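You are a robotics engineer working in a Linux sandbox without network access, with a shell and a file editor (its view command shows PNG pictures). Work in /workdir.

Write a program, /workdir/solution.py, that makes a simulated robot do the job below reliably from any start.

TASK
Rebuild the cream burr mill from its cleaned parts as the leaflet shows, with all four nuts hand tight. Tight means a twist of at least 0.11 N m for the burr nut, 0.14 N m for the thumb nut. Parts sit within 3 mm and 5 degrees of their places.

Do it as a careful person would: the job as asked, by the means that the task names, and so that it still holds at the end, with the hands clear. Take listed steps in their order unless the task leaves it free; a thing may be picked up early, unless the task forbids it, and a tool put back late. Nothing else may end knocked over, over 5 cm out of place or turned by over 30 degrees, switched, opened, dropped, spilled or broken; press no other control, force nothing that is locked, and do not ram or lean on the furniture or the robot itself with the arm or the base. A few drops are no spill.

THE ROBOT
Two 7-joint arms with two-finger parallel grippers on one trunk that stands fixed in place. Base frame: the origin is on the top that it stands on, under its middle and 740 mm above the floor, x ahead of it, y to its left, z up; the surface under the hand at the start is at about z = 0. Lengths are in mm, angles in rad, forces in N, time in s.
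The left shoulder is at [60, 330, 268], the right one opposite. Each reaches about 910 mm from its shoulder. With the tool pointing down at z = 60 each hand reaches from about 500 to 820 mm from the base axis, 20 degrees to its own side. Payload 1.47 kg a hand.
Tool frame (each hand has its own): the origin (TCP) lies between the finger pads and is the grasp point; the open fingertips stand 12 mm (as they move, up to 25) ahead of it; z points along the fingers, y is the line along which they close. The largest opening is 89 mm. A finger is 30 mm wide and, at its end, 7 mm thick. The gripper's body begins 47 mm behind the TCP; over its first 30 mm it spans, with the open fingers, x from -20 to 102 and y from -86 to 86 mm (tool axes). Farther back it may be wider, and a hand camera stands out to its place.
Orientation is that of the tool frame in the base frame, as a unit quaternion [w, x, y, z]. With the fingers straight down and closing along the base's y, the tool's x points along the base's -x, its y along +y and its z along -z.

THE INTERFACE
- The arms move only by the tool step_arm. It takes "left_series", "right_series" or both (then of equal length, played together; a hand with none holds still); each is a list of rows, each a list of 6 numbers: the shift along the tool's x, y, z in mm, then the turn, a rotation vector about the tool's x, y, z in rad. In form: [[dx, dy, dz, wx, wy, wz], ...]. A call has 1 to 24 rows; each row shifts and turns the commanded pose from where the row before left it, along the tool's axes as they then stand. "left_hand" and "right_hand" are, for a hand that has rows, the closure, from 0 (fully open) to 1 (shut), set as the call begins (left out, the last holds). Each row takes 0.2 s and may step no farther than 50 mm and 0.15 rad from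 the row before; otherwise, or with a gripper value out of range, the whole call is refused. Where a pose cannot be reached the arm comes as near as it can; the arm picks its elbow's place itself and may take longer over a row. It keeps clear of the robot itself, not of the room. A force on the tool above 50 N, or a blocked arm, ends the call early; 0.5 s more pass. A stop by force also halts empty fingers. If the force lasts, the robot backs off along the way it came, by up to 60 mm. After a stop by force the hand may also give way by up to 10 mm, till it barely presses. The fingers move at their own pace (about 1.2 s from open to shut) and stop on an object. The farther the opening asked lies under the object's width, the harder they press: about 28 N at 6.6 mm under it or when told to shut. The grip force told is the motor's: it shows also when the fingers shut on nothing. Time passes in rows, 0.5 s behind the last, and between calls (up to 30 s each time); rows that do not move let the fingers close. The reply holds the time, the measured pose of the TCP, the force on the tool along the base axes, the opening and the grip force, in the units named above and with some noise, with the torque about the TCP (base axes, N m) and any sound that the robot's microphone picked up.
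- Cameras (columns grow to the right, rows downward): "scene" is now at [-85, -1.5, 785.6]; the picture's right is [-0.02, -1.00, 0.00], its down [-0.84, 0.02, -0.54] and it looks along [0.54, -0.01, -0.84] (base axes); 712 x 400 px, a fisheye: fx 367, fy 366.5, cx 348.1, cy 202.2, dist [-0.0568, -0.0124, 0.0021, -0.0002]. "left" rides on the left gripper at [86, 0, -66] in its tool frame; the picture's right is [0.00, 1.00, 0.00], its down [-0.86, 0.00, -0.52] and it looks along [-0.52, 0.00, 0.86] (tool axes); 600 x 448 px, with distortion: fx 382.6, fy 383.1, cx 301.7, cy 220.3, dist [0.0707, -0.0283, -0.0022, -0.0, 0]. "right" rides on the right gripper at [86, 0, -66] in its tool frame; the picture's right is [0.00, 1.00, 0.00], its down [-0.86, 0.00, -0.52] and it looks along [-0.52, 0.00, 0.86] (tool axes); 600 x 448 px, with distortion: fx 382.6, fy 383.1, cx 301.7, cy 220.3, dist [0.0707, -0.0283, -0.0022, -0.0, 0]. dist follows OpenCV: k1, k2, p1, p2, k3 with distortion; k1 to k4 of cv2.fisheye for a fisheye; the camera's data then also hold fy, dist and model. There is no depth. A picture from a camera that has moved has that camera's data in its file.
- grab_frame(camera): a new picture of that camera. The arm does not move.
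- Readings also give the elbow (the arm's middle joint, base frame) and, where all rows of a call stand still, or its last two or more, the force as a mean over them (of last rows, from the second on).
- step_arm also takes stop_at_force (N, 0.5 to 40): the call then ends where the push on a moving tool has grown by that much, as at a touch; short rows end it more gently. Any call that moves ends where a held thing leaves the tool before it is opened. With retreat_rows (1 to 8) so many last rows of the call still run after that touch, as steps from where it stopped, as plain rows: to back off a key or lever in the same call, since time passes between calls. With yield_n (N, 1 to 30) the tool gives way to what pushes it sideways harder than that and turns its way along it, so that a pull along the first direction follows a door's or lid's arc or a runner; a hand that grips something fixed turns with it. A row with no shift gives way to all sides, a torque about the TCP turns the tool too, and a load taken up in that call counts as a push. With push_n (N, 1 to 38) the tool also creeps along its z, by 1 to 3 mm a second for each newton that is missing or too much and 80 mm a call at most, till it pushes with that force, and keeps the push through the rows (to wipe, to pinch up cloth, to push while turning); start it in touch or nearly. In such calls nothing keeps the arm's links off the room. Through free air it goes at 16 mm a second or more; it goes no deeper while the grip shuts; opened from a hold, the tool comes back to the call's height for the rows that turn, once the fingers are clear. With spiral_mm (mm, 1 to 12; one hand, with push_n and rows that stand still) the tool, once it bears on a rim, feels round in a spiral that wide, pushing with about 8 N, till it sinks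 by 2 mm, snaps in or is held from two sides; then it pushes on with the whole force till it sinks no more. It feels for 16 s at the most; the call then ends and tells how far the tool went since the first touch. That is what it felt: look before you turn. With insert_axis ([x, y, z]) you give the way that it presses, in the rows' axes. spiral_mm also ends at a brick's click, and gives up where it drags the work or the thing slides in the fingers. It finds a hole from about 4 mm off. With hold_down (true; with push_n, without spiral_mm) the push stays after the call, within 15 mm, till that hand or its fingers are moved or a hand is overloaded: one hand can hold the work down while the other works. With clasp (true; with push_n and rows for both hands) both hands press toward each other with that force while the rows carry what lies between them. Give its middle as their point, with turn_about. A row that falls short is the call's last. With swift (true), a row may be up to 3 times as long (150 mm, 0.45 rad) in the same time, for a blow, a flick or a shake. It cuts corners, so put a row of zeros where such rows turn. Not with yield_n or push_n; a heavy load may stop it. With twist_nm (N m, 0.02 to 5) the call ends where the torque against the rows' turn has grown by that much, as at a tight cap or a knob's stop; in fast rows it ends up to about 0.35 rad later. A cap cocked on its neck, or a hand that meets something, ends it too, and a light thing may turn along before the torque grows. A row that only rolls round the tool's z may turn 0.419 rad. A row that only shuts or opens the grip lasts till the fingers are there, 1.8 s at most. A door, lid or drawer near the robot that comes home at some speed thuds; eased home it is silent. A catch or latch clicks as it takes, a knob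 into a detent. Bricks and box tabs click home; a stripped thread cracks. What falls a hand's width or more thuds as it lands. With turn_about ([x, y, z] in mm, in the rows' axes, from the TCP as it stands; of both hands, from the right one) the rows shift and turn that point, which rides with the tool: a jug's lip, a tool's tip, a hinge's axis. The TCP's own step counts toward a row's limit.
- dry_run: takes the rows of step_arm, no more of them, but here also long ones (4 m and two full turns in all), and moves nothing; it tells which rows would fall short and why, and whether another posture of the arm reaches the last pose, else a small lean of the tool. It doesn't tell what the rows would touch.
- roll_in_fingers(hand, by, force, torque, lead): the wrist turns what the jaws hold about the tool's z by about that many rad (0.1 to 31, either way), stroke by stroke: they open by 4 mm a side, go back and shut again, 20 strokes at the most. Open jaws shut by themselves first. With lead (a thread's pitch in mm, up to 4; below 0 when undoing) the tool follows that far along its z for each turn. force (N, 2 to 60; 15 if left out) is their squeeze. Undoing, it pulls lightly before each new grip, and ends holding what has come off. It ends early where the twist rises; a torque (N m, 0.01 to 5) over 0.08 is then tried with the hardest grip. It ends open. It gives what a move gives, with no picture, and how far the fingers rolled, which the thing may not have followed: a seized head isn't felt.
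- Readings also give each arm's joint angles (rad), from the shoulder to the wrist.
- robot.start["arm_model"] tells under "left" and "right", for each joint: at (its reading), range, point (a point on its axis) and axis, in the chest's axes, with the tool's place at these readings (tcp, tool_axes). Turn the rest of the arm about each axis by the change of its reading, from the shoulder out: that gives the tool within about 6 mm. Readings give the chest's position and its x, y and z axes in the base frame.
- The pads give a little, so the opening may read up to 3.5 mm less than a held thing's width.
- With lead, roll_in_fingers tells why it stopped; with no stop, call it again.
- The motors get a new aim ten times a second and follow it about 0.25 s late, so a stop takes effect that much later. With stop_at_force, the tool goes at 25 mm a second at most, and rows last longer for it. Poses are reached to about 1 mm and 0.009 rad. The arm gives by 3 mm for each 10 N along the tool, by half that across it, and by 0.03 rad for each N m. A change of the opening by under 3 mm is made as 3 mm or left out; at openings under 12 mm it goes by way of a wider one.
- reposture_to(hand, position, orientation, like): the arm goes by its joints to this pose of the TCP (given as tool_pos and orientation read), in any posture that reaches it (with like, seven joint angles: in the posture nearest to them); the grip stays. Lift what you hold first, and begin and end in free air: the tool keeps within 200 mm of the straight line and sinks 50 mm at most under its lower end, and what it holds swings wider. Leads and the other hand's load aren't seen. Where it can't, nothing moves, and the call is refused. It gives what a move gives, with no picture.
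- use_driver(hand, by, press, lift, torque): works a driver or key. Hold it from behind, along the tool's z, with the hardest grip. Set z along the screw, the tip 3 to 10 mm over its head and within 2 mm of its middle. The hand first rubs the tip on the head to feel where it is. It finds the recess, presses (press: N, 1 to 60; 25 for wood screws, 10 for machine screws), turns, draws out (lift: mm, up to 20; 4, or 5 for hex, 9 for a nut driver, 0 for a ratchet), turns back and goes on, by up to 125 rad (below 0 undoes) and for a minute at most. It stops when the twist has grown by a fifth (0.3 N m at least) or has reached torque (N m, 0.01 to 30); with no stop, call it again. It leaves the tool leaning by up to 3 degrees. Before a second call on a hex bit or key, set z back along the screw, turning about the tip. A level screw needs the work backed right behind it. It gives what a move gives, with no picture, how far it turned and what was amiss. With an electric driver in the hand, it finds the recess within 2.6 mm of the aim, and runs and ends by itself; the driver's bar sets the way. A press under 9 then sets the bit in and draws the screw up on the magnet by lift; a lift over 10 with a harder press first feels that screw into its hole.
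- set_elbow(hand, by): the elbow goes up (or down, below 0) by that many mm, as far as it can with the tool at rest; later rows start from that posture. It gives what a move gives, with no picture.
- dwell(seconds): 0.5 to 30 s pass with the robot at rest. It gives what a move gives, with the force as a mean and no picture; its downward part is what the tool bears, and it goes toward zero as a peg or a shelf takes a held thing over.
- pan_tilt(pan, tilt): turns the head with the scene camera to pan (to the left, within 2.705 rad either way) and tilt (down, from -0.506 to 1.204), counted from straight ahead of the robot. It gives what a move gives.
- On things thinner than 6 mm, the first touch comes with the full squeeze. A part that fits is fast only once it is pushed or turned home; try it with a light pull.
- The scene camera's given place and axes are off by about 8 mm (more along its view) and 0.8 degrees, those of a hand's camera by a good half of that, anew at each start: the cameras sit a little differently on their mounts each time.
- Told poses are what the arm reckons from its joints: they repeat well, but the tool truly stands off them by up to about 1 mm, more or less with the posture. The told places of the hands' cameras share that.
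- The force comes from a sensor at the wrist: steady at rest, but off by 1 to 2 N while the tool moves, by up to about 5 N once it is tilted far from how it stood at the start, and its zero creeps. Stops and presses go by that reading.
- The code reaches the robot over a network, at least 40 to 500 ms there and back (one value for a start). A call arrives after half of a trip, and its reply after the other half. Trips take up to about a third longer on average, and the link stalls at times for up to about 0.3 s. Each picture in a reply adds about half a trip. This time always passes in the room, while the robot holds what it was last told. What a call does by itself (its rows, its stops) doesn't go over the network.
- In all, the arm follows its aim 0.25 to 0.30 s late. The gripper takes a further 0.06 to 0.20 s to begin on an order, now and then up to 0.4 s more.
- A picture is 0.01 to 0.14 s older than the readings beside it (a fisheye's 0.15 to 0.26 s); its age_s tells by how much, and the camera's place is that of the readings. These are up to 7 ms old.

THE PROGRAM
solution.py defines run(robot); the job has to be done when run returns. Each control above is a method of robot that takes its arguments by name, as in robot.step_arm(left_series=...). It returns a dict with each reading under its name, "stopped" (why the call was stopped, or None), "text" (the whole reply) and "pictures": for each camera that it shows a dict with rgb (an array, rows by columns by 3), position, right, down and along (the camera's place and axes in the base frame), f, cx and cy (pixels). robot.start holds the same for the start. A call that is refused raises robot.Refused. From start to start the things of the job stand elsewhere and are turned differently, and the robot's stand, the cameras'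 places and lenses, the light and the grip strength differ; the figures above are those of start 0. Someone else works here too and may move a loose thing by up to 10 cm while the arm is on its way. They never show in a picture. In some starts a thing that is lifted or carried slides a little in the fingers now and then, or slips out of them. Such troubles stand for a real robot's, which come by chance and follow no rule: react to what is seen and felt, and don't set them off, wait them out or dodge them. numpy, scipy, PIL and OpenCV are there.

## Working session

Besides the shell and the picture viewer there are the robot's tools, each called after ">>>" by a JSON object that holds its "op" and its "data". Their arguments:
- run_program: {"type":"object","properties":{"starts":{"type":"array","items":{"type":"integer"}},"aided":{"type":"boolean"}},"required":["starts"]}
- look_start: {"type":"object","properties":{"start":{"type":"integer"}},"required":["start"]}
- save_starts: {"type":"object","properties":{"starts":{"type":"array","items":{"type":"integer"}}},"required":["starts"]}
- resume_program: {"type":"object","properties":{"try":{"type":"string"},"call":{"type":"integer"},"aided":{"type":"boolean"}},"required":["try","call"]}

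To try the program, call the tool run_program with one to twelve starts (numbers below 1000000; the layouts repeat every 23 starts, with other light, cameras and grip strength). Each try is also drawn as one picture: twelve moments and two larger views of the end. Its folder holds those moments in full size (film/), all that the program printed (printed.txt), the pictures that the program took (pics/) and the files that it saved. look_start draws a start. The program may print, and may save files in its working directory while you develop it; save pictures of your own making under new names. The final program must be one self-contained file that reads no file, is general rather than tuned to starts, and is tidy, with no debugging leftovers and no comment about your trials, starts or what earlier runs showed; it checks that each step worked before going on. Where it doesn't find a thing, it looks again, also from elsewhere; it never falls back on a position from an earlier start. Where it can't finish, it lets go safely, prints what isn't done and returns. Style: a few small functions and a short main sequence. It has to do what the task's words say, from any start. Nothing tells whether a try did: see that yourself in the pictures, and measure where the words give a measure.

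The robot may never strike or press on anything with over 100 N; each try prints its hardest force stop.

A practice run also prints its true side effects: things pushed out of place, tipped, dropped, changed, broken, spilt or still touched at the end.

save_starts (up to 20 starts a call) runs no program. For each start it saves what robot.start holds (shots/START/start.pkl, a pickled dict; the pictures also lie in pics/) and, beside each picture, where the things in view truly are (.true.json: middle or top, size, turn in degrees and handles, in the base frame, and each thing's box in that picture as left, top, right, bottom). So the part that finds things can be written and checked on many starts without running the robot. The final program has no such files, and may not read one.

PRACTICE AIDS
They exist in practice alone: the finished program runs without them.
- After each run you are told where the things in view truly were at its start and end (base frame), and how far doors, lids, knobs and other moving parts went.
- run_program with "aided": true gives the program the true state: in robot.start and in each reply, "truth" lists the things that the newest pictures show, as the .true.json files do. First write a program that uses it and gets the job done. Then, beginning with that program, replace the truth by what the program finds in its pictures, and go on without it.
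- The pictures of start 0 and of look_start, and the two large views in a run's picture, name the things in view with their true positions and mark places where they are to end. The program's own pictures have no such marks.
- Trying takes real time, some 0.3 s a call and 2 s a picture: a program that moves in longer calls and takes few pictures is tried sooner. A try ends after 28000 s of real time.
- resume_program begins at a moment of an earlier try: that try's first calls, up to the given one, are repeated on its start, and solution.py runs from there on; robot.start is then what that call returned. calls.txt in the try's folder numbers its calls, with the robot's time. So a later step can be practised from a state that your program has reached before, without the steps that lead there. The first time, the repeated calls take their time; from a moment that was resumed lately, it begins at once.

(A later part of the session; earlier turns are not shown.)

```bash
cd /workdir && cat src/g_* src/h_* src/i_* src/j_*
```

```text
# ---------------------------------------------------------------- matching shapes to pictures

ON_TABLE = np.array([20.0, 20.0, 0.0, 0.0, 0.0, 0.3])  # how far a pose may be off, along and about its axes
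MOUNT_PLAY = np.array([3.0, 3.0, 4.5, 0.005, 0.005, 0.005])
FINGER_OUTLINE = np.array([  # straight pieces of an open finger's outline as its camera sees it, in the tool frame
    [(15, 52.15, -1), (15, 52.15, 7)], [(15, 47.7, 9.5), (15, 50.3, 9.5)],
    [(-9, 44.4, 9.16), (9, 44.4, 9.16)], [(-14, 44.4, -6), (-14, 44.4, 6)]])


def fingers(position, axes, gap):
    """A hand's fingers as a thing, to tell what they hide."""
    tip, inner = fingertip(gap), gap / 2
    parts = [(15, 0, 8, tip - 70, tip - 1), (11, 0, 14.5, tip - 70, tip - 12), (15, 0, 30, tip - 75, tip - 50)]
    prisms = [slab(x, *sorted([side * (inner + a), side * (inner + b)]), low, high)
              for side in (-1, 1) for x, a, b, low, high in parts]
    return Thing(Kind("fingers", 60, 70, prisms), position, axes)


class HandPicture(Picture):
    """A picture by a hand's camera; it is blind where the fingers or the robot's other parts (as balls) show."""

    def __init__(self, data, mount, hand, fingers, robot):
        super().__init__(data, mount)
        self.hand, self.told_place, self.fingers, self.robot = hand, fingers.at(EYE), fingers, robot

    @cached_property
    def blind(self):
        return self.covered([self.fingers], 5) | self.behind(self.robot)


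def mount_from_fingers(pictures):
    """How a hand's camera sits on its mount, from the dark outline that its open fingers leave in all its pictures."""
    light = np.percentile([p.soft.mean(-1) for p in pictures], 75, 0)
    dark = light < np.percentile(light[-120:], [8, 55]) @ (0.6, 0.4)
    outside = cv2.GaussianBlur(np.where(dark, 0.5 - distance_to(~dark), distance_to(dark) - 0.5).astype(float), (0, 0), 1)
    points = np.linspace(FINGER_OUTLINE[:, 0], FINGER_OUTLINE[:, 1], 8).reshape(-1, 3)
    points = pictures[-1].fingers.at(np.vstack([points, points * (1, -1, 1)]))

    def misses(x):
        return np.r_[map_coordinates(outside, pictures[-1].project(points, x * MOUNT_PLAY).T[::-1], order=1, mode="nearest"), x]

    fit = least_squares(misses, np.zeros(6), loss="soft_l1")
    if np.percentile(np.abs(fit.fun[:-6]), 85) > 1.2:
        raise Trouble("the fingers do not show clearly")
    return fit.x * MOUNT_PLAY


def drawn(picture, thing):
    """The thing's edge points that should show: in its own frame, in the picture, and their normals there."""
    points, along = thing.edges(picture.camera()[0])
    uv = picture.project(thing.at(points))
    normal = unit(picture.project(thing.at(points + 0.2 * along)) - uv)[:, ::-1] * (1, -1)
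    return points, uv, normal


def doubled(normal):
    return np.stack([normal[..., 0] ** 2 - normal[..., 1] ** 2, 2 * normal[..., 0] * normal[..., 1]], -1)


def support(picture, thing):
    """How well the picture bears out the thing's edges (0 to 1), and the share of them that is in view."""
    _, uv, normal = drawn(picture, thing)
    shown = picture.shows(uv)
    ridges = (picture.sample(uv[None], picture.ridges)[0] * doubled(normal)).sum(1)
    return ridges[shown].sum() / max(shown.sum(), 1), shown.mean()


def nearest_edges(picture, thing, reach):
    """For the thing's edge points: the picture's edge across each, within reach pixels, and how clear it is."""
    points, uv, normal = drawn(picture, thing)
    steps = np.arange(-reach - 1, reach + 1.1, 0.5)
    across = uv[:, None] + steps[:, None] * normal[:, None]
    slopes = picture.sample(across, picture.slopes)
    height = np.sqrt(np.maximum(slopes[..., 0] + (slopes[..., 1:] * doubled(normal)[:, None]).sum(-1), 0) / 2)
    before, at, after = height[:, :-2], height[:, 1:-1], height[:, 2:]
    clear = (at > before) * (at >= after) * at ** 2 / (slopes[:, 1:-1, 0] + picture.sample(uv[:, None], picture.faint))
    best = np.arange(len(uv)), (clear * np.sqrt(at) / (1 + (steps[1:-1] / reach) ** 2)).argmax(1)
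    shift = steps[1:-1][best[1]] + 0.25 * ((before - after) / np.minimum(before - 2 * at + after, -1e-6))[best]
    good = picture.shows(across).all(1) & (clear[best] > 0.3)
    return points[good], (uv + shift[:, None] * normal)[good], normal[good], clear[best][good]


def fitted(thing, pictures, play, reaches=(4, 2.5, 1.5)):
    """The thing, moved till its edges lie on the pictures'."""
    scale = np.r_[play[:5], play[5] * (thing.kind.alike < 24)]
    free, x = np.diag(scale)[scale > 0], np.zeros((scale > 0).sum())

    def misses(x, found):
        moved = thing.moved(x @ free)
        return np.concatenate([((p.project(moved.at(points)) - uv) * normal).sum(1)
                               for p, (points, uv, normal, _) in zip(pictures, found)])

    for reach in reaches:
        found = [nearest_edges(p, thing.moved(x @ free), reach) for p in pictures]
        miss, clear = misses(x, found), np.concatenate([f[3] for f in found])
        slope = np.stack([misses(x + 0.01 * step, found) - miss for step in np.eye(len(x))], 1) / 0.01
        step = np.zeros(len(x))
        for _ in range(6):
            weighted = slope.T * clear / (1 + ((miss + slope @ step) / (0.4 * reach)) ** 2) * 0.3
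            step = -np.linalg.solve(weighted @ slope + np.eye(len(x)), weighted @ miss + x)
        x += step
    return thing.moved(x @ free)


def best_shift(picture, thing, centres):
    """Tries the thing with its middle at each of these pixels: the best one's support, and the thing moved there."""
    _, uv, normal = drawn(picture, thing)
    thin = slice(None, None, len(uv) // 100 + 1)
    tried = centres[:, None].astype(np.float32) + (uv - picture.project(thing.middle))[thin].astype(np.float32)
    shown = picture.shows(tried)
    scores = np.einsum("ijk,jk,ij->i", picture.sample(tried, picture.ridges), doubled(normal[thin]), shown)
    scores /= np.maximum(shown.sum(1), 0.7 * shown.shape[1])
    middle = picture.onto_level(centres[scores.argmax()], thing.middle[2])
    return scores.max(), replace(thing, place=thing.place + middle - thing.middle)


def around(uv, reach, step=1.0):
    return level_grid(uv, reach, step).reshape(-1, 3)[:, :2]


# ---------------------------------------------------------------- looking over the table

def look_round(bot):
    pictures = []
    for pan in (-2.4, -1.2, 0.0, 1.2, 2.4):
        bot.call("pan_tilt", pan=pan, tilt=0.98)
        bot.call("dwell", seconds=0.5)
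        pictures.append(bot.look("scene"))
    return pictures


def views_from_above(bot, cells, height, hands):
    """Few hand-camera postures, looking straight down, that together show these points of the table."""
    options = []
    for hand in hands:
        eyes = level_grid(SHOULDER[hand] + bot.rng.uniform(-40, 40, 3), 700, 80, height).reshape(-1, 3)
        eyes = eyes[bot.room.inside_edge(eyes) > 40]
        yaw = np.arctan2(*(eyes - SHOULDER[hand]).T[1::-1]) + PI
        axes = downward(yaw, -EYE_TILT)
        q = postures(hand, eyes - apply(axes, EYE), axes)[:, ::len(SWINGS)]
        q = q[np.arange(len(q)), np.nan_to_num(np.abs(q[..., [2, 4]]).sum(-1), nan=9).argmin(1)]
        good = np.nonzero(ordinary(q) & (np.abs(q[:, 0]) < 2.1))[0]
        for k in good[bot.space(hand, parked=True).clearance(q[good]) > 35]:
            x, y, _ = ((cells - eyes[k]) @ turn(2, yaw[k])).T / height
            shown = (np.abs(y) < 0.66) & (x < 0.48) & (x > -0.28)
            for thing in filter(None, (bot.leaflet, bot.mill)):
                shown[shown] = ~thing.hides(cells[shown], eyes[k])
            options.append((hand, q[k], shown))
    views, unseen = [], np.ones(len(cells), bool)
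    while options:
        hand, q, shown = max(options, key=lambda o: (o[2] & unseen).sum())
        if (shown & unseen).sum() < 1 + 0.004 * len(cells):
            break
        views.append((hand, q))
        unseen &= ~shown
    return sorted(views, key=lambda v: (v[0], v[1][0]))


def photograph(bot, cells, height=430.0, hands=HANDS):
    """Pictures from above that together show these points; a view that the arm does not get to is left out."""
    pictures = []
    for hand, q in views_from_above(bot, cells, height, [hand for hand in hands if not bot.grips[hand]]):
        with suppress(Trouble):
            bot.park(other_hand(hand))
            bot.grip(hand, 89)
            bot.travel(hand, q)
            pictures.append(bot.look(hand))
    return pictures


def table_cells(room, step=30):
    """Points of the table within the arms' reach."""
    cells = level_grid(room.middle, 800, step).reshape(-1, 3)
    near = np.min([np.linalg.norm((cells - s)[:, :2], axis=1) for s in SHOULDER.values()], 0)
    return cells[(room.inside_edge(cells) > 10) & (near < 760) & (near > 60) & (cells[:, 0] > -220)]


# ---------------------------------------------------------------- finding things

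def bareness(pictures, grid, room):
    """For grid points: 1 where the table shows, down to -1 where it never does, 0 where nothing is known."""
    seen, bare = np.zeros((2, *grid.shape[:2]))
    for picture in pictures:
        uv = picture.project(grid)
        shown = picture.shows(uv) & (room.inside_edge(grid) > 10)
        if shown.sum() > 500:
            tints = picture.sample(uv, tint(picture.soft))
            seen += shown
            bare += shown * (tints[..., 0] > table_tint(tints[shown])[0] - 0.13)
    return np.minimum(4 * bare / np.maximum(seen, 1) - 1, 1) * (seen > 0)


def find_large(kind, pictures, room, step=5.0):
    """Finds the mill or the leaflet by the patch of table that it covers, then by its edges."""
    grid = level_grid(room.middle, 800, step)
    bare, foot = bareness(pictures, grid, room), kind.prisms[0].corners
    middle, half = (foot.max(0) + foot.min(0)) / 2 * (1, 1, 0), np.ptp(foot, axis=0)[:2] / 2
    guesses = []
    for yaw in np.arange(60) * PI / 60:
        outside = (np.abs(level_grid((0, 0), step * int(kind.radius / step + 20), step) @ turn(2, yaw))[..., :2] - half).max(-1)
        fit = cv2.filter2D(bare, -1, np.clip(outside / 5, -1, 1) * (outside < 20), borderType=cv2.BORDER_CONSTANT)
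        guesses.append((fit.max(), yaw, grid[np.unravel_index(fit.argmax(), fit.shape)]))
    _, yaw, place = max(guesses, key=lambda guess: guess[0])
    ways = [Thing(kind, place - turn(2, a) @ (middle + (x * half[0], 0, 0)), turn(2, a))
            for a in (yaw, yaw + PI) for x in (0, -0.15, 0.15)]
    if kind is LEAFLET:  # its stand is alike from both sides, but its print faces the work
        ways = [way for way in ways if (room.middle - way.place) @ way.axes[:, 1] < 60]
    pictures = sorted(pictures, key=lambda p: -support(p, ways[0])[1])[:4]
    ways = [fitted(way, pictures, ON_TABLE, reaches=(12, 8, 6, 4, 2.5)) for way in ways]
    return max(ways, key=lambda way: sum(np.prod(support(p, fitted(way, [p], ON_TABLE, reaches=(6, 3)))) for p in pictures))


def hide(pictures, thing):
    for picture in pictures:
        picture.blind |= picture.covered([thing], 8)


def blobs(picture, room):
    """A mask for each patch of sharp edges on the table, with its gaps filled."""
    blind = picture.blind | picture.mapped(lambda uv: room.inside_edge(picture.onto_level(uv, 0.0)) < 20)
    sharp, clear = picture.sharp() & ~blind, ~grown(blind, 6)
    outlines = cv2.findContours(grown(sharp, 3).astype(np.uint8), cv2.RETR_EXTERNAL, cv2.CHAIN_APPROX_SIMPLE)[0]
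    masks = (cv2.fillConvexPoly(np.zeros(sharp.shape, np.uint8), cv2.convexHull(o), 1) > 0 for o in outlines if len(o) > 10)
    return [mask for mask in masks if (mask & sharp & clear).sum() > 30]


def explained(picture, thing, region):
    """The share of the sharp edges in a region that are the thing's own."""
    own = np.zeros(region.shape, bool)
    uv = picture.project(thing.at(thing.edges(picture.camera()[0], 0.4)[0]))
    x, y = np.round(uv[picture.shows(uv)]).astype(int).T
    own[y, x] = True
    region = region & ~picture.blind
    edges = np.linalg.norm(picture.ridges[region], axis=-1) ** 3
    return edges[grown(own, 2)[region]].sum() / (edges.sum() + 5)


def colour_match(picture, thing):
    """How well (0 to 1) the colour where the thing shows is that of its kind."""
    away = np.where(picture.blind, np.inf, distance_to(picture.covered([thing])))
    own, round_it = picture.soft[away == 0], picture.soft[(away > 8) & (away < 20)]
    if min(len(own), len(round_it)) < 10:
        return 0.0
    own, round_it, usual = own.mean(0), np.median(round_it, 0), np.array(thing.kind.colour)
    colour = np.r_[tint(own) - tint(round_it), np.log((own.mean() + 8) / (round_it.mean() + 8))]
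    return np.exp(-0.5 * (((colour - usual) / ((0.08, 0.05, 0.45) + np.abs(usual) * (0.35, 0.25, 0))) ** 2).sum())


def best_stance(picture, thing, centres):
    """The thing standing, in any turn, at that one of these pixels where the picture bears it out best."""
    tries = [best_shift(picture, thing.turned(yaw), centres) for yaw in np.arange(24 // thing.kind.alike) * PI / 12]
    tries = [fitted(t, [picture], ON_TABLE, reaches=(2.5, 1.5)) for _, t in sorted(tries, key=lambda t: -t[0])[:3]]
    return max(tries, key=lambda t: support(picture, t)[0])


def matched(picture, kind, blob):
    """The kind standing where it best fits a blob, and how well (0 to 1) it does."""
    pixels = np.argwhere(blob)[:, ::-1]
    thing = Thing(kind, picture.onto_level(pixels.mean(0), kind.height / 2) * (1, 1, 0))
    size = picture.covered([thing]).sum() / len(pixels)
    if not 0.04 < size < 2.5 or size > 0.4 and colour_match(picture, thing) < 0.002:
        return 0.0, thing
    centres = pixels[(pixels.sum(1) % 2 == 0) & (distance_to(~blob)[blob] > min(0.3 * np.sqrt(size * len(pixels)), 12) - 3)]
    thing = best_stance(picture, thing, np.vstack([centres[::len(centres) // 2000 + 1], pixels.mean(0)]))
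    edges, shown = support(picture, thing)
    return edges * min(shown / 0.8, 1) * explained(picture, thing, blob) * colour_match(picture, thing), thing


def in_view(picture, thing):
    return picture.shows(picture.project(thing.at(np.vstack([p.corners for p in thing.kind.prisms])))).mean()


def overlap(a, b):
    return apart(a, b) < 0.6 * (a.kind.radius + b.kind.radius)


def find_parts(pictures, room, wanted, known):
    """The best matches for the wanted kinds (a Counter) that do not stand where a known thing does."""
    sightings = [(*matched(p, kind, blob), p) for p in pictures for blob in blobs(p, room) for kind in wanted]
    sightings, rated = [s for s in sightings if s[0] > 0.06], []
    for _, thing, _ in sightings:
        same = [(score, t) for score, t, _ in sightings if t.kind is thing.kind and apart(t, thing) < 10]
        chances = max(len(same), sum(in_view(p, thing) > 0.8 for p in pictures))
        scores, things = zip(*same)
        place = np.average([t.place for t in things], 0, np.square(scores))
        rated.append((sum(scores) / (chances + 0.3), replace(things[np.argmax(scores)], place=place)))
    sites = []
    for score, thing in sorted(rated, key=lambda r: -r[0]):
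        if not any(overlap(thing, t) for t in known):
            site = next((site for site in sites if overlap(thing, site["first"])), None)
            if site is None:
                sites.append(site := {"first": thing})
            site.setdefault(thing.kind, (score, thing))
    slots = list(wanted.elements())
    scores = np.array([[site.get(kind, (0,))[0] for kind in slots] for site in sites]).reshape(-1, len(slots))
    return [sites[i][slots[j]][1] for i, j in zip(*linear_sum_assignment(-scores)) if scores[i, j] > 0.11]


# ---------------------------------------------------------------- choosing hand, hold and way

MARGINS = (6.0, 0.0, -6.0, -12.0)  # of room round the arm: the wider ones are tried first
BACK_OFF = 70.0  # how far from a part on the table the hand begins its straight approach


@dataclass
class Reach:
    """A way to get a hand over a thing: its cost, the thing turned as it suits, and the posture to come by."""
    cost: float
    hand: str = None
    hold: Hold = None
    thing: Thing = None
    posture: np.ndarray = None


def opening(kind):
    return min(kind.width + 18, 89)


def best_reach(bot, hand, hold, things, rise, space, margin, extra=0.0):
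    grip = hold.grip(things[0].kind) if hold else bot.grips[hand]
    positions, axes = (np.array(x) for x in zip(*(tool_for(thing, grip) for thing in things)))
    back = -BACK_OFF * axes[:, :, 2] if rise is None else rise * UP
    line = np.stack([positions + share * back for share in (1.0, 0.5, 0.0)], 1)
    failed = [q for q in bot.shunned[hand] if np.linalg.norm((tool_pose(hand, q)[0] - things[0].place)[:2]) < 100]
    cost, k, posture = best_posture(space, line, axes[:, None], bot.joints(hand), failed, margin + 7 * len(failed), extra)
    return Reach(cost) if k is None else Reach(cost, hand, hold, things[k], posture)


def reach_table(bot, hand, hold, part, margin, turns=None):
    """For taking a part from the table, or setting it down there."""
    turns = np.arange(part.kind.alike) * 2 * PI / part.kind.alike if turns is None else turns
    space = bot.space(hand, opening(part.kind), touching=[part], parked=True)
    return best_reach(bot, hand, hold, [part.turned(a) for a in turns], None, space, margin)


def safe_height(bot):
    """A height at which a part's foot passes over the mill and all that is on it."""
    return 20 + max(thing.place[2] + thing.kind.height for thing in [bot.mill] + bot.mounted)


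def reach_seat(bot, hand, hold, step, margin):
    space = bot.space(hand, step.kind.width + 8, touching=[bot.mill] + bot.mounted, parked=True)
    seats = [step.seated(bot.mill).turned(a) for a in hold.turns]
    askew = 2 * np.abs(hold.turns) * (np.ptp(hold.turns) < 1)
    rise = max(safe_height(bot) - step.seat[2], step.kind.height - step.kind.tips + 25)
    return best_reach(bot, hand, hold, seats, rise, space, margin, askew)


def leaning_holds(kind):
    yaws = (0.0,) if kind.alike == 24 else (PI / 2, -PI / 2)
    return [Hold(yaw, 8 * np.sign(pitch) * (kind is not CHUTE), pitch)
            for pitch in (0.0, -0.3, 0.3, -0.55, 0.55, -0.8) for yaw in yaws]


def free_spots(bot, part):
    """Places on the table with room for the part, those on its way to the mill first."""
    spots = level_grid(bot.room.middle, 800, 40).reshape(-1, 3)
    feet = [(0, 0), *(shoulder[:2] for shoulder in SHOULDER.values())]
    room = np.min([block_distance(spots, blocks_of(bot.things)), cdist(spots[:, :2], feet).min(1) - 170,
                   bot.room.inside_edge(spots) - 40], 0) - part.kind.radius
    way = np.linalg.norm(spots - part.place, axis=1) + 0.3 * np.linalg.norm(spots - bot.mill.place, axis=1)
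    return spots[room > 25][np.argsort((way - 3 * np.minimum(room, 70))[room > 25])]


def relay_spot(bot, take, then):
    """Where the part that take picks up can be set down so that then's hand gets it with then's hold."""
    kind = take.thing.kind
    spots = [spot for spot in free_spots(bot, take.thing)
             if all(230 < np.linalg.norm((spot - SHOULDER[r.hand])[:2]) < 700 for r in (take, then))]
    for spot in spots[:30]:
        for yaw in bot.rng.permutation(np.arange(max(8 // kind.alike, 1)) * PI / 4):
            there = Thing(kind, spot, turn(2, yaw))
            leave = reach_table(bot, take.hand, take.hold, there, 14.0)
            if leave.cost < 2.5 and reach_table(bot, then.hand, then.hold, there, 14.0).cost < 2.5:
                return leave
    return None


def plan(bot, part, step):
    """How to take the part, and where to: its seat, or a spot on the table if no hand can take it straight there."""
    ways = ([reach_seat(bot, hand, hold, step, margin) for hand in HANDS for hold in step.holds] for margin in MARGINS)
    seats = next(filter(None, ([seat for seat in way if seat.hand] for way in ways)), [])
    for margin in MARGINS if seats else ():
        direct = [(reach_table(bot, seat.hand, seat.hold, part, margin), seat) for seat in seats]
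        if any(take.hand for take, _ in direct):
            return min(direct, key=lambda pair: pair[0].cost + pair[1].cost)
        takes = [reach_table(bot, hand, hold, part, margin) for hand in HANDS for hold in leaning_holds(part.kind)]
        for take in sorted((t for t in takes if t.hand), key=lambda t: t.cost + 1.5 * abs(t.hold.pitch))[:4]:
            leave = relay_spot(bot, take, min(seats, key=lambda seat: seat.cost))
            if leave:
                return take, leave
    bot.shunned = {hand: [] for hand in HANDS}
    raise Trouble("no hand gets at it")
```

```bash
cd /workdir && cat src/k_* src/l_*
```

```text
# ---------------------------------------------------------------- taking parts and setting them down

IN_FINGERS = np.array([0.6, 0.6, 1.5, 0.0, 0.0, 0.02])


def close_look(bot, hand, part):
    """A picture of a part at the fingers; it is blind where they or the part's neighbours may stand before it."""
    picture = bot.look(hand)
    eye = picture.camera()[0]
    picture.blind = picture.covered([picture.fingers], 5)
    for thing in bot.loose:
        if 1 < apart(thing, part) < 140 and thing.middle[2] + 60 > part.place[2]:
            bulk = Prism(thing.kind.radius + 4, 0, thing.kind.height + 1)
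            ends = lambda uv: (eye + np.linalg.norm(part.middle - eye) * picture.rays(uv) - thing.place).reshape(-1, 3)
            picture.blind |= picture.mapped(lambda uv: bulk.hides(ends(uv), eye - thing.place).reshape(uv.shape[:2]))
    return picture


@contextmanager
def working(bot, reach, away=None):
    """Takes the hand to where its work begins; whatever happens then, it ends by drawing straight back as far."""
    hand, (start, axes) = reach.hand, tool_pose(reach.hand, reach.posture)
    away, there = -axes[:, 2] if away is None else away, False
    try:
        bot.park(other_hand(hand))
        bot.travel(hand, reach.posture)
        there = True
        yield
    except Blocked:
        bot.shunned[hand].append(reach.posture)
        raise
    finally:
        for _ in range(3 * there):
            here = bot.pose(hand)[0]
            if (start - here) @ away < 3 or not bot.slide(hand, here + (start - here) @ away * away, stop_at_force=10):
                break
            let_go(bot, hand)


def let_go(bot, hand):
    bot.grip(hand, min(bot.gap(hand) + 8, 89))
    bot.grips[hand] = None


def squeeze(bot, hand, kind):
    bot.grip(hand, kind.width - 9)
    check_gap(bot, hand, kind)


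def check_gap(bot, hand, kind):
    if abs(bot.gap(hand) - kind.width) > 2.5:
        bot.grips[hand] = None
        raise Trouble("it is not in the fingers")


def spotted(bot, hand, part, reach):
    """The part where the hand's camera shows it, within reach pixels of where it was thought to stand."""
    picture = close_look(bot, hand, part)
    if support(picture, part)[1] < 0.3:
        return part
    seen = best_stance(picture, part, around(picture.project(part.middle), reach))
    if support(picture, seen)[0] < 0.12 or colour_match(picture, seen) < 0.002:
        raise Trouble("it is not where it was")
    period = 2 * PI / part.kind.alike
    return seen.turned(np.round(wrap(part.yaw - seen.yaw) / period) * period)


def take(bot, part, reach):
    """Picks a part up from the table."""
    hand, seen, grip = reach.hand, reach.thing, reach.hold.grip(part.kind)
    bot.grip(hand, opening(part.kind))
    with working(bot, reach):
        bot.loose.remove(part)
        for back in (max(part.kind.height - part.kind.tips, 10) + 8, 0.0):
            seen = spotted(bot, hand, seen, 25)
            if apart(seen, part) > 12 or abs(wrap(seen.yaw - reach.thing.yaw)) > 0.3:
                bot.loose.append(seen)
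                raise Trouble("it stands otherwise than it seemed")
            position, axes = tool_for(seen, grip)
            bot.settle(hand, position - (back + 3) * axes[:, 2], axes)
        bot.slide(hand, position, axes, step=1.5, stop_at_force=4)
        seen = spotted(bot, hand, seen, 6)
        squeeze(bot, hand, part.kind)
        position, axes = bot.pose(hand)
        centred = replace(seen, place=seen.place + (position - seen.place) @ axes[:, 1] * axes[:, 1])
        bot.holds(hand, fitted(centred, [close_look(bot, hand, centred)], np.array([0.5, 0.5, 0, 0, 0, 0.03])))


def as_shown(picture, part):
    """The part where the picture shows it: it may have slid in the fingers, and a wide one tipped between them."""
    pin, pads = picture.fingers.axes[:, 1] @ part.axes, UP * (part.kind.tips + part.kind.height) / 2
    tries = [fitted(part.moved((0, 0, -drop, 0, 0, 0)), [picture], IN_FINGERS, (2.5, 1.5)) for drop in np.arange(-4.5, 10, 1.5)]
    for angle in np.r_[-5:0, 1:6] * 0.05 if part.kind.radius > 20 else ():
        tries.append(fitted(part.moved(np.r_[np.cross(pads, pin), pin] * angle), [picture],
                            IN_FINGERS + 0.03 * np.r_[0, 0, 0, np.abs(pin)], (2.5, 1.5, 1.5)))
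    return max(tries, key=lambda t: support(picture, t)[0] - 0.03 * (t.axes[:, 2] @ part.axes[:, 2] < 1 - 1e-6)
               - 0.005 * np.linalg.norm(t.place - part.place))


def check_grip(bot, hand):
    """Makes sure that the part is still in the fingers and measures how it sits there; gives the picture."""
    check_gap(bot, hand, bot.grips[hand].kind)
    picture = close_look(bot, hand, bot.held(hand))
    bot.holds(hand, as_shown(picture, bot.held(hand)))
    return picture


def lower(bot, hand, height, force=4):
    """Lowers the held part gently till it bears on something or its foot is at this height; gives its foot's height."""
    bot.slide(hand, bot.pose(hand)[0] + (height - bot.held(hand).place[2]) * UP, step=1.5, stop_at_force=force)
    return bot.held(hand).place[2]


def bring(bot, hand, thing):
    """Moves the held part through free air till it stands as this thing does."""
    bot.settle(hand, *tool_for(thing, bot.grips[hand]))


def raised(thing, height):
    return replace(thing, place=np.r_[thing.place[:2], height])


def set_down(bot, reach):
    hand = reach.hand
    with working(bot, reach):
        check_grip(bot, hand)
        bring(bot, hand, raised(reach.thing, 10.0))
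        if lower(bot, hand, -7.0) > 6:
            raise Blocked("the spot on the table is not free")
        bot.loose.append(raised(reach.thing, 0.0))
        let_go(bot, hand)


# ---------------------------------------------------------------- putting parts on the mill

NEAR_SEAT = np.array([3.0, 3.0, 0.7, 0.0, 0.0, 0.03])
DIP_IN = np.array([  # a wide part's way into a close fit: shifts along and across its lean, height over the rim, lean
    (-2, 0, 5, 1), (-2, 0, 3, 1), (-2, 0, 1.5, 1), (-2, 0, 0.5, 1), (-2, 0, -0.3, 1),  # its low edge dips in
    (-1, 0, -0.3, 1), (0, 0.7, -0.3, 1), (0.8, -0.7, -0.3, 1), (1.3, 0, -0.3, 1), (1.3, 0, -0.5, 1),  # and meets the wall
    (1.3, 1, -1, 1), (1.3, 1, -1.3, 1), (1.3, -1, -1.7, 1), (1.3, -1, -2.1, 1), (1.3, 0.9, -2.5, 1), (1.2, 0.9, -3, 1),
    (1, -0.7, -3.5, 0.85), (0.6, 0, -4, 0.7), (0.2, 0, -4.5, 0.4), (0, 0, -5, 0.15), (0, 0, -5, 0)]) * (1, 1, 1, 0.07)


def screened(pictures, things):
    """Copies of the pictures that are blind where these things show."""
    copies = [copy(picture) for picture in pictures]
    for picture in copies:
        picture.blind = picture.blind | picture.covered(things, 8)
    return copies


def locate(bot, step, pictures):
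    """Measures where the mill stands, and gives the step's seat as the pictures show it."""
    bare = screened(pictures, bot.mounted)
    mill = fitted(bot.mill, bare, NEAR_SEAT, (12, 8, 5, 3, 2, 1.5) if len(pictures) == 1 else (4, 2.5, 1.5))
    if support(bare[-1], mill)[0] < 0.1:
        raise Trouble("the mill is not where it was")
    bot.mill, seat = raised(mill, 0.0), step.seated(mill)
    if step.guide:
        guide = next(done.seated(mill) for done in bot.done if done.kind is step.guide)
        clear = screened(pictures, [thing for thing in bot.mounted if thing.kind in (BURR_NUT, THUMB_NUT)])
        seen = best_shift(clear[0], guide, around(clear[0].project(guide.middle), 6))[1]
        seen = fitted(seen, clear, np.array([2, 2, 0.7, *[0.02 * (step.guide is TUBE)] * 2, 0.02]))
        seat.place += seen.at(step.guide.height * UP) - guide.at(step.guide.height * UP)
    return seat


def aim(bot, hand, step, twist):
    """Brings the held part close over its seat, looking twice on the way; gives the seat."""
    pictures = []
    for above in (14.0, 4.0):
        pictures += screened([check_grip(bot, hand)], [bot.held(hand)])
        seat = locate(bot, step, pictures).moved((0, -3.0 * (step.kind is CHUTE), 0, 0, 0, twist))
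        if bot.held(hand).place[2] > step.entry + 30:
            bring(bot, hand, raised(seat, bot.held(hand).place[2]))
        bring(bot, hand, raised(seat, step.entry + above))
    return seat


def lay_against_face(bot, hand):
    """Brings the held part's back to just off the mill's front."""
    inward = bot.mill.axes[:, 1]
    if not bot.slide(hand, bot.pose(hand)[0] + 7 * inward, step=0.5, stop_at_force=3):
        raise Trouble("the mill's front was not felt")
    bot.slide(hand, bot.pose(hand)[0] - 0.7 * inward)


def dip_in(bot, hand, step, seat):
    """Starts a wide part in its close fit leaning, low edge first: set down flat it would catch on the rim and tip."""
    guide = next(done for done in bot.done if done.kind is step.guide)
    rim = seat.place + (guide.seat[2] + guide.kind.height - step.seat[2]) * UP
    low = unit(bot.pose(hand)[1][:, 0] * (1, 1, 0)) * (1 if bot.grips[hand].axes[0, 2] < 0 else -1)
    across, toward_wall = np.cross(UP, low), -low if step.kind.radius > guide.kind.radius else low
    poses = [tool_for(Thing(step.kind, rim + x * toward_wall + y * across + z * UP,
                            Rotation.from_rotvec(lean * across).as_matrix() @ seat.axes), bot.grips[hand])
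             for x, y, z, lean in DIP_IN]
    bot.settle(hand, *poses[0])
    bot.follow(hand, poses[1:], stop_at_force=14)
    check_grip(bot, hand)
    part = bot.held(hand)
    if part.place[2] + 25 * np.sin(part.tilt) > rim[2] - 1.2:
        raise Trouble("it has caught on the rim")


def sink(bot, hand, step):
    """Lowers the part till it rests; where it bears on a rim, the hand feels round for the way in."""
    for spiral in (3, 5, None):
        foot = lower(bot, hand, step.rest - 5)
        if foot < step.rest + 2 or step.guide or not spiral:
            break
        bot.call("step_arm", **{f"{hand}_series": [[0.0] * 6] * 6}, push_n=8, spiral_mm=spiral,
                 insert_axis=(-UP @ bot.pose(hand)[1]).tolist())
    check_grip(bot, hand)
    part = bot.held(hand)
    if not -4 < part.place[2] - step.rest < 2.5 or part.tilt > 0.08:
        raise Trouble("it does not go in")


def insert(bot, hand, step, twist):
    """Lowers the held part into its seat, and gives that; if it does not go in, lifts it and aims anew."""
    for tries_left in (2, 1, 0):
        seat = aim(bot, hand, step, twist)
        try:
            if step.kind is CHUTE:
                lay_against_face(bot, hand)
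            if step.guide:
                dip_in(bot, hand, step, seat)
            if step.press:
                lower(bot, hand, step.rest - 5, 8)
            else:
                sink(bot, hand, step)
            return seat
        except Trouble:
            if not tries_left or not bot.grips[hand] or bot.slide(
                    hand, bot.pose(hand)[0] + (step.entry + 20 - bot.held(hand).place[2]) * UP, step=5, stop_at_force=12):
                raise


def as_seated(picture, part):
    """The part where the picture shows it on the mill: it may sit high, or lean."""
    tries = [fitted(part.moved((0, 0, rise, *lean, 0)), [picture], np.array([1, 1, 2, 0.04, 0.04, 0.03]))
             for rise in (0, 3, 6, 9) for lean in np.r_[[(0, 0)], 0.05 * CIRCLE[::6, :2]]]
    return max(tries, key=lambda t: support(picture, t)[0])


def press_home(bot, hand, step, seat):
    """Presses a push fit with the fingertips, harder each time, till the camera shows it home."""
    (gap, height), axes = step.press, bot.pose(hand)[1]
    upright, to_tool = downward(np.arctan2(-axes[0, 1], axes[1, 1])), fingertip(gap) * UP
    home = np.r_[seat.place[:2], step.seat[2] + height] + to_tool
    for tried, force in enumerate((24, 32, 38, None)):
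        bot.slide(hand, np.r_[bot.pose(hand)[0][:2], home[2] + 18], upright, step=5)
        bot.grip(hand, gap)
        seen = as_seated(close_look(bot, hand, seat), seat)
        if tried and seen.place[2] < step.seat[2] + 2 and seen.tilt < 0.05:
            return
        if not force:
            raise Trouble("it does not go home")
        top = seen.at(height * UP) + to_tool
        bot.settle(hand, top + 5 * UP, upright)
        way = np.r_[np.linspace(top + 4 * UP, home - 5 * UP, 16), home - np.outer(np.arange(6, 14), UP)]
        bot.follow(hand, [(point, upright) for point in way], stop_at_force=force)
        if bot.gap(hand) > gap + 4:
            let_go(bot, hand)


def check_seat(bot, hand, part):
    return as_seated(close_look(bot, hand, part), part)


def fit(bot, reach, step):
    """Puts the held part in its seat."""
    hand = reach.hand
    with working(bot, reach, UP):
        seat = insert(bot, hand, step, reach.thing.yaw - bot.mill.yaw)
        if step.twist:
            screw_down(bot, hand, step)
        let_go(bot, hand)
        if step.press:
            press_home(bot, hand, step, seat)
    check_seat(bot, hand, replace(step.seated(bot.mill), axes=seat.axes))
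    bot.done.append(step)


# ---------------------------------------------------------------- nuts

def free_sweep(bot, hand):
    """How far the tool may roll back and on from where it stands, for strokes as long as there is room for."""
    rolls = np.arange(-24, 25) * 0.1
    q = bot.joints(hand) + np.outer(rolls * MIRROR[hand][1], np.eye(7)[6])
    space = replace(bot.space(hand, touching=[bot.mill] + bot.mounted), shape=body(bot.gap(hand) + 8))
    clear = space.clearance(q, hand_low=True)
    free = (joint_room(q) > 0.04) & (np.abs(q[:, 6]) < 2.9) & (clear > min(clear[24] - 4, 12))
    back, on = -0.1 * np.argmin(np.r_[free[23::-1], 0]), 0.1 * np.argmin(np.r_[free[25:], 0])
    return max(back, min(on - 2.4, -1.2)), min(on, max(back + 2.4, 1.2))


def roll(bot, hand, angle, pace=0.4, first=(), **options):
    """Rolls the tool about its z, clockwise from above; gives how far it went, and whether it was stopped."""
    count, before = min(int(abs(angle) / pace) + 1, 22), bot.pose(hand)[1]
    rows = [*first] + [[0, 0, 0, 0, 0, angle / count]] * count
    stopped = bot.call("step_arm", **{f"{hand}_series": rows}, **options)["stopped"]
    return wrap(Rotation.from_matrix(before.T @ bot.pose(hand)[1]).as_rotvec()[2] - angle / 2) + angle / 2, stopped


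def screw_down(bot, hand, step):
    """Turns a nut on, stroke by stroke, till two strokes in a row meet more than the twist that it needs."""
    kind, (back, on) = step.kind, free_sweep(bot, hand)
    lowest = bot.pose(hand)[0][2] - bot.held(hand).place[2] + step.seat[2]
    to_go = 2 * PI * step.thread / step.lead
    angle, firm, idle = 0.0, 0, 0.0
    while to_go > -8 * PI:
        went, snug = (0.0, True) if firm else roll(bot, hand, on - angle, twist_nm=0.12)
        if snug:
            more, tight = roll(bot, hand, np.clip(on - angle - went, 0.05, 0.8), pace=0.04, twist_nm=step.twist + 0.06)
            tight = tight or abs(bot.now[f"{hand}_ft_torque"][2] - idle) > step.twist + 0.02
            went, firm = went + more, firm + 1 if tight else 0
            if firm == 2:
                return
        to_go -= max(went, 0.5)
        down = np.clip(bot.pose(hand)[0][2] - lowest, 0, went * step.lead / (2 * PI))
        roll(bot, hand, back - angle - went, first=([0.0] * 6, [0, 0, down, 0, 0, 0]),
             **{f"{hand}_hand": 1 - (kind.width + 8) / 89})
        angle, idle = back, bot.now[f"{hand}_ft_torque"][2]
        squeeze(bot, hand, kind)
    raise Trouble("it does not come tight")


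# ---------------------------------------------------------------- the job

def calibrate(bot, hand, pictures):
    """Measures how a hand's camera sits, taking more pictures with it as long as its fingers don't show well."""
    cells = table_cells(bot.room)
    cells = cells[np.linalg.norm((cells - SHOULDER[hand])[:, :2], axis=1) < 500]
    for _ in range(4):
        own = [picture for picture in pictures if picture.hand == hand]
        if len(own) >= 4:
            with suppress(Trouble):
                bot.mount[hand][:] = mount_from_fingers(own)
                return
        pictures += photograph(bot, cells, hands=[hand])


def missing(bot):
    """The parts that are still to be put on and that are not known to be anywhere."""
    at_hand = Counter(thing.kind for thing in bot.loose + list(filter(None, bot.grips.values())))
    return Counter(step.kind for step in STEPS if step not in bot.done) - at_hand


def look_for_parts(bot, pictures):
    for thing in [bot.leaflet, bot.mill] + bot.mounted:
        hide(pictures, thing)
    bot.loose += find_parts(pictures, bot.room, missing(bot), bot.things)


def survey(bot, pictures):
    """Finds the mill and all parts anew from these pictures, and takes more from elsewhere while any is missing."""
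    bot.leaflet = bot.leaflet or find_large(LEAFLET, pictures, bot.room)
    hide(pictures, bot.leaflet)
    bot.mill = find_large(MILL, pictures, bot.room)
    bot.call("pan_tilt", pan=float(np.arctan2(bot.mill.place[1], bot.mill.place[0] + 85)), tilt=0.9)
    for height in (430.0, 360.0, None):
        bot.loose = []
        look_for_parts(bot, pictures)
        bot.room.unknown = 45.0
        if not missing(bot) or not height:
            return
        pictures += photograph(bot, table_cells(bot.room), height)


def put_aside(bot, hand):
    for spot in free_spots(bot, bot.held(hand))[:40]:
        there = Thing(bot.grips[hand].kind, spot)
        leave = reach_table(bot, hand, None, there, 14.0, turns=np.arange(12) * PI / 6)
        if leave.cost < 2.5:
            return set_down(bot, leave)
    raise Trouble("there is no free spot for it")


def recover(bot, places):
    """Empties the hands and finds what is missing: round these places first, then all over the table."""
    for hand in HANDS:
        if bot.grips[hand]:
            put_aside(bot, hand)
    cells = table_cells(bot.room)
    if missing(bot):
        look_for_parts(bot, photograph(bot, cells[cdist(cells, places).min(1) < 130]))
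    if missing(bot):
        survey(bot, photograph(bot, cells))


def carry_out(bot, step):
    """Takes a part of the step's kind to its seat, by way of a spot on the table if need be."""
    for _ in range(3):
        part = min((p for p in bot.loose if p.kind is step.kind), key=lambda p: apart(p, bot.mill), default=None)
        if not part:
            raise Trouble("it is not to be seen")
        bot.last_seen = part.place
        pick, put = plan(bot, part, step)
        take(bot, part, pick)
        if put.thing.place[2] > 0:
            return fit(bot, put, step)
        set_down(bot, put)
    raise Trouble("no hand gets it to its seat")


def assemble(bot):
    for step in STEPS[len(bot.done):]:
        bot.shunned = {hand: [] for hand in HANDS}
        for _ in range(6):
            try:
                carry_out(bot, step)
                break
            except Trouble as trouble:
                print(f"{step.kind.name}: {trouble}; trying again")
                with suppress(Trouble):
                    recover(bot, [bot.last_seen] + [bot.pose(hand)[0] * (1, 1, 0) for hand in HANDS if bot.pose(hand)[0][2] < 500])
        else:
            return


def run(robot):
    bot = Bot(robot)
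    try:
        bot.room = Room(look_round(bot))
        pictures = photograph(bot, table_cells(bot.room))
        for hand in HANDS:
            calibrate(bot, hand, pictures)
        survey(bot, pictures)
        assemble(bot)
    except Trouble as trouble:
        print(trouble)
    for hand in HANDS:
        with suppress(Trouble):
            bot.park(hand)
    left = [step.kind.name for step in STEPS if step not in bot.done]
    print("Not done: " + ", ".join(left) if left else "The mill is rebuilt.")
```

```bash
cd /workdir && for f in dev.py res.py rp.py bench.py ed.py build.sh show.sh lg.sh v.py; do echo "=== $f"; cat $f; done
```

```text
=== dev.py


# ======== development harness (not part of the final program)
import pickle,time,base64,traceback,zlib
np.set_printoptions(precision=1,suppress=True,linewidth=200)
DEV={'n':0,'pics':[],'states':{},'truth':[],'tag':'','t0':time.time()}
LOG=open('log.txt','w');EV=open('ev.txt','w')
def ev(*a): print(DEV['n'],*a,file=EV,flush=True)
KINDS={k.name:k for k in (MILL,LEAFLET,CUP,CHUTE,SWEEPER,CONE,BURR_NUT,SPACER,CARRIER,THUMB_NUT,RING_BURR,TUBE,STOPPER)}
TNAME={'mill':'burr mill','stopper':'bean tube stopper'}
def pk(t): return t and (t.kind.name,t.place.tolist(),t.axes.tolist())
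def upk(t): return t and Thing(KINDS[t[0]],np.array(t[1]),np.array(t[2]))
def state(b): return dict(room={k:np.array(v).tolist() for k,v in b.room.__dict__.items()} if b.room else None,mount={h:b.mount[h].tolist() for h in HANDS},grips={h:pk(b.grips[h]) for h in HANDS},leaflet=pk(b.leaflet),mill=pk(b.mill),loose=[pk(t) for t in b.loose],done=[STEPS.index(s) for s in b.done],n=DEV['n'])
def restore(b,s):
    b.room=Room.__new__(Room);b.room.__dict__.update({k:np.array(v) for k,v in s['room'].items()})
    for h in HANDS: b.mount[h][:]=s['mount'][h];b.grips[h]=upk(s['grips'][h])
    b.leaflet,b.mill,b.loose,b.done=upk(s['leaflet']),upk(s['mill']),[upk(t) for t in s['loose']],[STEPS[i] for i in s['done']];DEV['n']=s['n']
def err(t):
    c=[x for x in DEV['truth'] if x['name']==TNAME.get(t.kind.name,t.kind.name)]
    if not c: return '-'
    m=t.at((0,{'mill':-33.3,'burr carrier':9}.get(t.kind.name,0),0));x=min(c,key=lambda x:np.hypot(*(np.array(x['centre'])-m)[:2]))
    e=(m-x['centre'])[:2]
    return f"e({e[0]:.1f},{e[1]:.1f},{t.place[2]-x['foot_top_z'][0]:.1f})"+(f" y{np.degrees(wrap((t.yaw-np.radians(x['yaw']))*t.kind.alike)/t.kind.alike):.1f}" if t.kind.alike<24 else '')+(f" TILT{x['tilt']}" if x['tilt'] else '')
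_call=Bot.call
def call(b,c,**a):
    try: r=_call(b,c,**a)
    except Refusal as e: ev('REFUSED',str(e)[:150]);raise
    if c!='dry_run': DEV['n']+=1
    if r.get('truth') is not None and c=='grab_frame': DEV['truth']=r['truth']
    h=a.get('hand') or a.get('camera') or ('left' if 'left_series' in a else 'right')
    args={k:(v if not k.endswith('series') else (len(v),np.round(np.sum(v,0),2).tolist())) for k,v in a.items() if k not in ('like','orientation','position','insert_axis')}
    extra=' | '.join(l for l in r['text'].split('\n') if not l.startswith(('left_','right_','chest','head','clock','taken')) and 'joints allow' not in l).replace('; the commanded pose is now the measured one','')
    if h in HANDS and c!='grab_frame':
        p=b.pose(h)[0];l=(p-b.mill.place)@b.mill.axes if b.mill and np.hypot(*(p-b.mill.place)[:2])<130 else p
        print(DEV['n'],b.now['clock'],c,args,np.array(l),'F',np.array(b.now[h+'_ft_force']),'Tz',b.now[h+'_ft_torque'][2],'gap',b.gap(h),b.now[h+'_gripper_force'],'q',np.round(b.joints(h),2).tolist(),extra,file=LOG,flush=True)
    else: print(DEV['n'],c,args,extra,file=LOG,flush=True)
    if 'heard' in extra or 'left the tool' in extra or 'fall short' in extra or 'out of reach' in extra or r.get('stopped') and not ('stop_at_force' in a or 'twist_nm' in a or 'spiral_mm' in a): ev('!',c,extra[:140])
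    if c=='grab_frame':
        d=dict(r['pictures'][a['camera']]);d['rgb']=cv2.imencode('.png',d['rgb'])[1].tobytes()
        DEV['pics'].append(dict(n=DEV['n'],tag=DEV['tag'],cam=a['camera'],data=d,now={k:v for k,v in b.now.items() if k not in('pictures','text')},state=state(b)))
    return r
Bot.call=call
def traced(name,before=None,after=None):
    f=globals()[name]
    def g(*a,**k):
        old=DEV['tag'];DEV['tag']=name;x=before(*a,**k) if before else None
        try: r=f(*a,**k)
        except Trouble as e: ev('  x',name,e);raise
        finally: DEV['tag']=old
        if after: after(x,r,*a,**k)
        return r
    globals()[name]=g
_support=support
def support(p,t): DEV['pic']=p;return _support(p,t)
def sup(t): return '%.2f/%.2f'%_support(DEV['pic'],t)
def b_carry(b,step): DEV['states'][DEV['n']]=state(b);ev('STEP',STEPS.index(step),step.kind.name,f"t={b.now['clock']:.0f} real={time.time()-DEV['t0']:.0f}")
traced('carry_out',b_carry)
traced('take',lambda b,p,r:ev(' take',r.hand,f'pitch {r.hold.pitch} cost {r.cost:.1f}',p.place[:2]),lambda x,_,b,p,r:ev(' took',b.gap(r.hand),b.now[r.hand+'_gripper_force'],b.grips[r.hand].place-r.hold.grip(p.kind).place))
traced('spotted',None,lambda x,r,b,h,p,*a,**k:ev('  spot',f'{apart(r,p):.1f}',err(r),sup(r),f"c{colour_match(DEV['pic'],r):.2f}"))
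traced('check_grip',lambda b,h:b.held(h),lambda x,r,b,h:(support(r,b.held(h)),ev('  grip',b.held(h).place-x.place,f't{np.degrees(b.held(h).tilt):.0f}',err(b.held(h)),sup(b.held(h)))))
traced('locate',lambda b,*a:b.mill,lambda x,r,b,st,p:ev('  mill',b.mill.place-x.place,err(b.mill),sup(b.mill),'seat',r.place-st.seated(b.mill).place))
def inmill(b,h): return (b.held(h).place-b.mill.place)@b.mill.axes
traced('press_home',None,lambda x,r,b,h,s,p:ev('  pressed',round(b.pose(h)[0][2]-(s.seat[2]+s.press[1]+fingertip(s.press[0])),1),'F',np.array(b.now[h+'_ft_force'])))
traced('lower',None,lambda x,r,b,h,z,*a:ev('  lower',inmill(b,h) if z>0 else r,'F',np.array(b.now[h+'_ft_force'])))
traced('screw_down',lambda b,h,s:DEV['n'],lambda x,r,b,h,s:ev('  screwed',DEV['n']-x,'calls Tz',b.now[h+'_ft_torque'][2]))
traced('survey',None,lambda x,r,b,p:ev('survey',len(p),'pics, missing',[k.name for k in missing(b).elements()]))
traced('calibrate',None,lambda x,r,b,h,p:ev('mount',h,b.mount[h][:3],b.mount[h][3:]*1000))
traced('check_seat',None,lambda x,r,b,h,p:(support(DEV['last'],r),ev('  seat',r.place-p.place,f't{np.degrees(r.tilt):.0f}',err(r),sup(r))))
_cl=close_look
def close_look(*a): DEV['last']=_cl(*a);return DEV['last']
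traced('as_seated',None,lambda x,r,p,t:DEV['tag']=='press_home' and ev('   seen',r.place-t.place,f't{np.degrees(r.tilt):.0f}',err(r),sup(r)))
for name in ('dip_in','sink','set_down','recover','fit','plan','photograph'): traced(name)
RESUME=None
_run=run
def run(robot):
    try:
        if RESUME:
            b=Bot(robot);restore(b,RESUME);globals().get('resumed',assemble)(b)
        else: _run(robot)
    except Exception: ev(traceback.format_exc());print(traceback.format_exc()[-600:])
    finally:
        ev('TRUTH',[(t['name'],t['foot_top_z'],t['tilt']) for t in DEV['truth']]);ev('END',f"real={time.time()-DEV['t0']:.0f} cpu={time.process_time():.0f}")
        pickle.dump(DEV['pics'],open('pics.pkl','wb'));pickle.dump(DEV['states'],open('states.pkl','wb'))
=== res.py
# usage: res.py runs/NNN_startS CALL [exp.py]  -> builds solution that resumes from the state saved at that call (step start or a picture)
import sys,pickle,subprocess
S=pickle.load(open(sys.argv[1]+'/states.pkl','rb'));n=int(sys.argv[2])
s=S[n] if n in S else [r for r in pickle.load(open(sys.argv[1]+'/pics.pkl','rb')) if r['n']<=n][-1]['state']
s=dict(s,n=n);open('/tmp/data.py','w').write(f'RESUME={s!r}\n')
subprocess.run(['./build.sh','dev.py','/tmp/data.py']+sys.argv[3:])
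=== rp.py
from pv import *
import glob
KINDS={k.name:k for k in (MILL,LEAFLET,CUP,CHUTE,SWEEPER,CONE,BURR_NUT,SPACER,CARRIER,THUMB_NUT,RING_BURR,TUBE,STOPPER)}
def upk(t): return t and Thing(KINDS[t[0]],np.array(t[1]),np.array(t[2]))
class Rep:
    Refused=Exception
    def __init__(s,n): s.start=n
    def grab_frame(s,camera): return {'pictures':{camera:s.p}}
def load(run): return pickle.load(open(f'runs/{run}/pics.pkl','rb'))
def botat(rec):
    r=Rep(rec['now']);b=Bot(r);s=rec['state']
    if s['room']: b.room=Room.__new__(Room);b.room.__dict__.update({k:np.array(v) for k,v in s['room'].items()})
    for h in HANDS: b.mount[h][:]=s['mount'][h];b.grips[h]=upk(s['grips'][h])
    b.leaflet,b.mill,b.loose,b.done=upk(s['leaflet']),upk(s['mill']),[upk(t) for t in s['loose']],[STEPS[i] for i in s['done']]
    r.p=dict(rec['data']);r.p['rgb']=cv2.imdecode(np.frombuffer(r.p['rgb'],np.uint8),1)
    return b,b.look(rec['cam'])
def at(P,n): return botat(min(P,key=lambda r:abs(r['n']-n)))
def bgr(p): return p.rgb[...,::-1].copy()
def overlay(p,things,scale=1.):
    im=cv2.resize(bgr(p),None,fx=scale,fy=scale,interpolation=cv2.INTER_CUBIC);im=(255*(im/255.)**.7).astype(np.uint8)
    for t in things:
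        for u in (p.project(t.at(t.edges(p.camera()[0])[0]))+.5)*scale-.5:
            if np.abs(u).max()<5000: cv2.circle(im,(int(u[0]*8),int(u[1]*8)),6,(0,255,0),-1,cv2.LINE_AA,3)
    return im
=== bench.py
# held sequences from aided runs: (run, hand, kind, [records]) with true in-hand pose
from rp import *
import glob,os
TN={'stopper':'bean tube stopper','mill':'burr mill'}
def truth_of(rec,kind,near):
    c=[x for x in rec['now'].get('truth') or [] if x['name']==TN.get(kind.name,kind.name)]
    return min(c,key=lambda x:np.linalg.norm(np.array(x['centre'])-near)) if c else None
def sequences(run):
    P=load(run);out=[];cur={}
    for i,r in enumerate(P):
        h=r['cam']
        if h not in HANDS: continue
        if r['tag']=='take': cur[h]=[r];out.append(cur[h])
        elif r['tag']=='check_grip' and h in cur and r['state']['grips'][h]: cur[h].append(r)
    return [s for s in out if len(s)>1]
def pose(rec,h):
    n=rec['now'];w,x,y,z=n[h+'_orientation'];return np.array(n[h+'_tool_pos']),Rotation.from_quat([x,y,z,w]).as_matrix()
if __name__=='__main__':
  for run in sorted(glob.glob('runs/'+sys.argv[1]+'_*')):
    run=os.path.basename(run)
    for s in sequences(run):
        h=s[0]['cam'];k=KINDS[s[1]['state']['grips'][h][0]];L=[]
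        for r in s[:3]:
            p,a=pose(r,h);t=truth_of(r,k,p)
            if t: L.append((r['n'],(np.array(t['centre'])-p)@a,t['tilt'],r['now'][h+'_finger_gap']))
        if len(L)>1 and np.abs(L[1][1]-L[0][1]).max()>1.5 or len(L)>1 and L[1][2]>1: print(run,k.name,[(n,np.round(c-L[0][1],1).tolist(),t,g) for n,c,t,g in L])
    print(run,len(sequences(run)))
=== ed.py
def sub(f,a,b):
    f=f if '/' in f or f.endswith('.py') else [x for x in __import__('glob').glob('/workdir/src/'+f+'_*.py')][0]
    s=open(f).read();assert s.count(a)==1,(f,a,s.count(a));open(f,'w').write(s.replace(a,b))
def redef(f,name,new,indent=''):
    import re,glob
    f=f if f.endswith('.py') else glob.glob('/workdir/src/'+f+'_*.py')[0]
    s=open(f).read();m=re.search(r'^'+indent+r'def '+name+r'\(.*?\n(?=\n*(?:'+(indent+'[^ \n]|' if indent else '')+r'[^ \n]|\Z))',s,re.S|re.M);assert m,name
    open(f,'w').write(s[:m.start()]+new.strip('\n')+'\n'+s[m.end():] if new else s[:m.start()]+s[m.end():].lstrip('\n'))
=== build.sh
#!/bin/bash
cat src/[a-z]_*.py $@ > solution.py
python3 -m py_compile solution.py
=== show.sh
#!/bin/bash
# show.sh RUN step nlines [grep -v pattern]
echo == $1 step $2; awk -v S="STEP $2 " 'index($0,S){c++} /STEP/&&!index($0,S)&&c{exit} c' runs/$1/ev.txt | grep -v "${4:-spot\|took}" | cut -c1-${W:-120} | head -$3
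=== lg.sh
#!/bin/bash
# lg.sh RUN from to
awk -v a=$2 -v b=$3 '$1>=a && $1<=b' runs/$1/log.txt | grep -v grab_frame | sed "s/q \[[^]]*\]//; s/step_arm//; s/_series'//; s/'//g; s/the force on the tool changed by as much as was asked.*/touch/; s/stop_at_force/sf/" | cut -c1-${W:-200}
=== v.py
# usage: v.py RUN n1 n2 ... : crops round the gripper's work zone with truth overlay (red) of things in view
from rp import *
from sim import true_things
def view(run,ns,scale=1.,crop=None,cols=3,extra=None):
    P=load(run);ims=[]
    for n in ns:
        rec=min(P,key=lambda r:abs(r['n']-n));b,p=botat(rec)
        th=[b.held(rec['cam'])] if rec['cam'] in HANDS and b.grips[rec['cam']] else []
        im=overlay(p,th+(extra(b,p) if extra else []),scale)
        if crop: x0,y0,x1,y1=(int(c*scale) for c in crop);im=im[y0:y1,x0:x1].copy()
        cv2.putText(im,str(rec['n']),(3,14),0,.5,(0,255,255),1);ims.append(im)
    montage(ims,'/tmp/v.png',cols)
if __name__=='__main__': view(sys.argv[1],[int(a) for a in sys.argv[2:]],1.5,(180,130,420,400))
```

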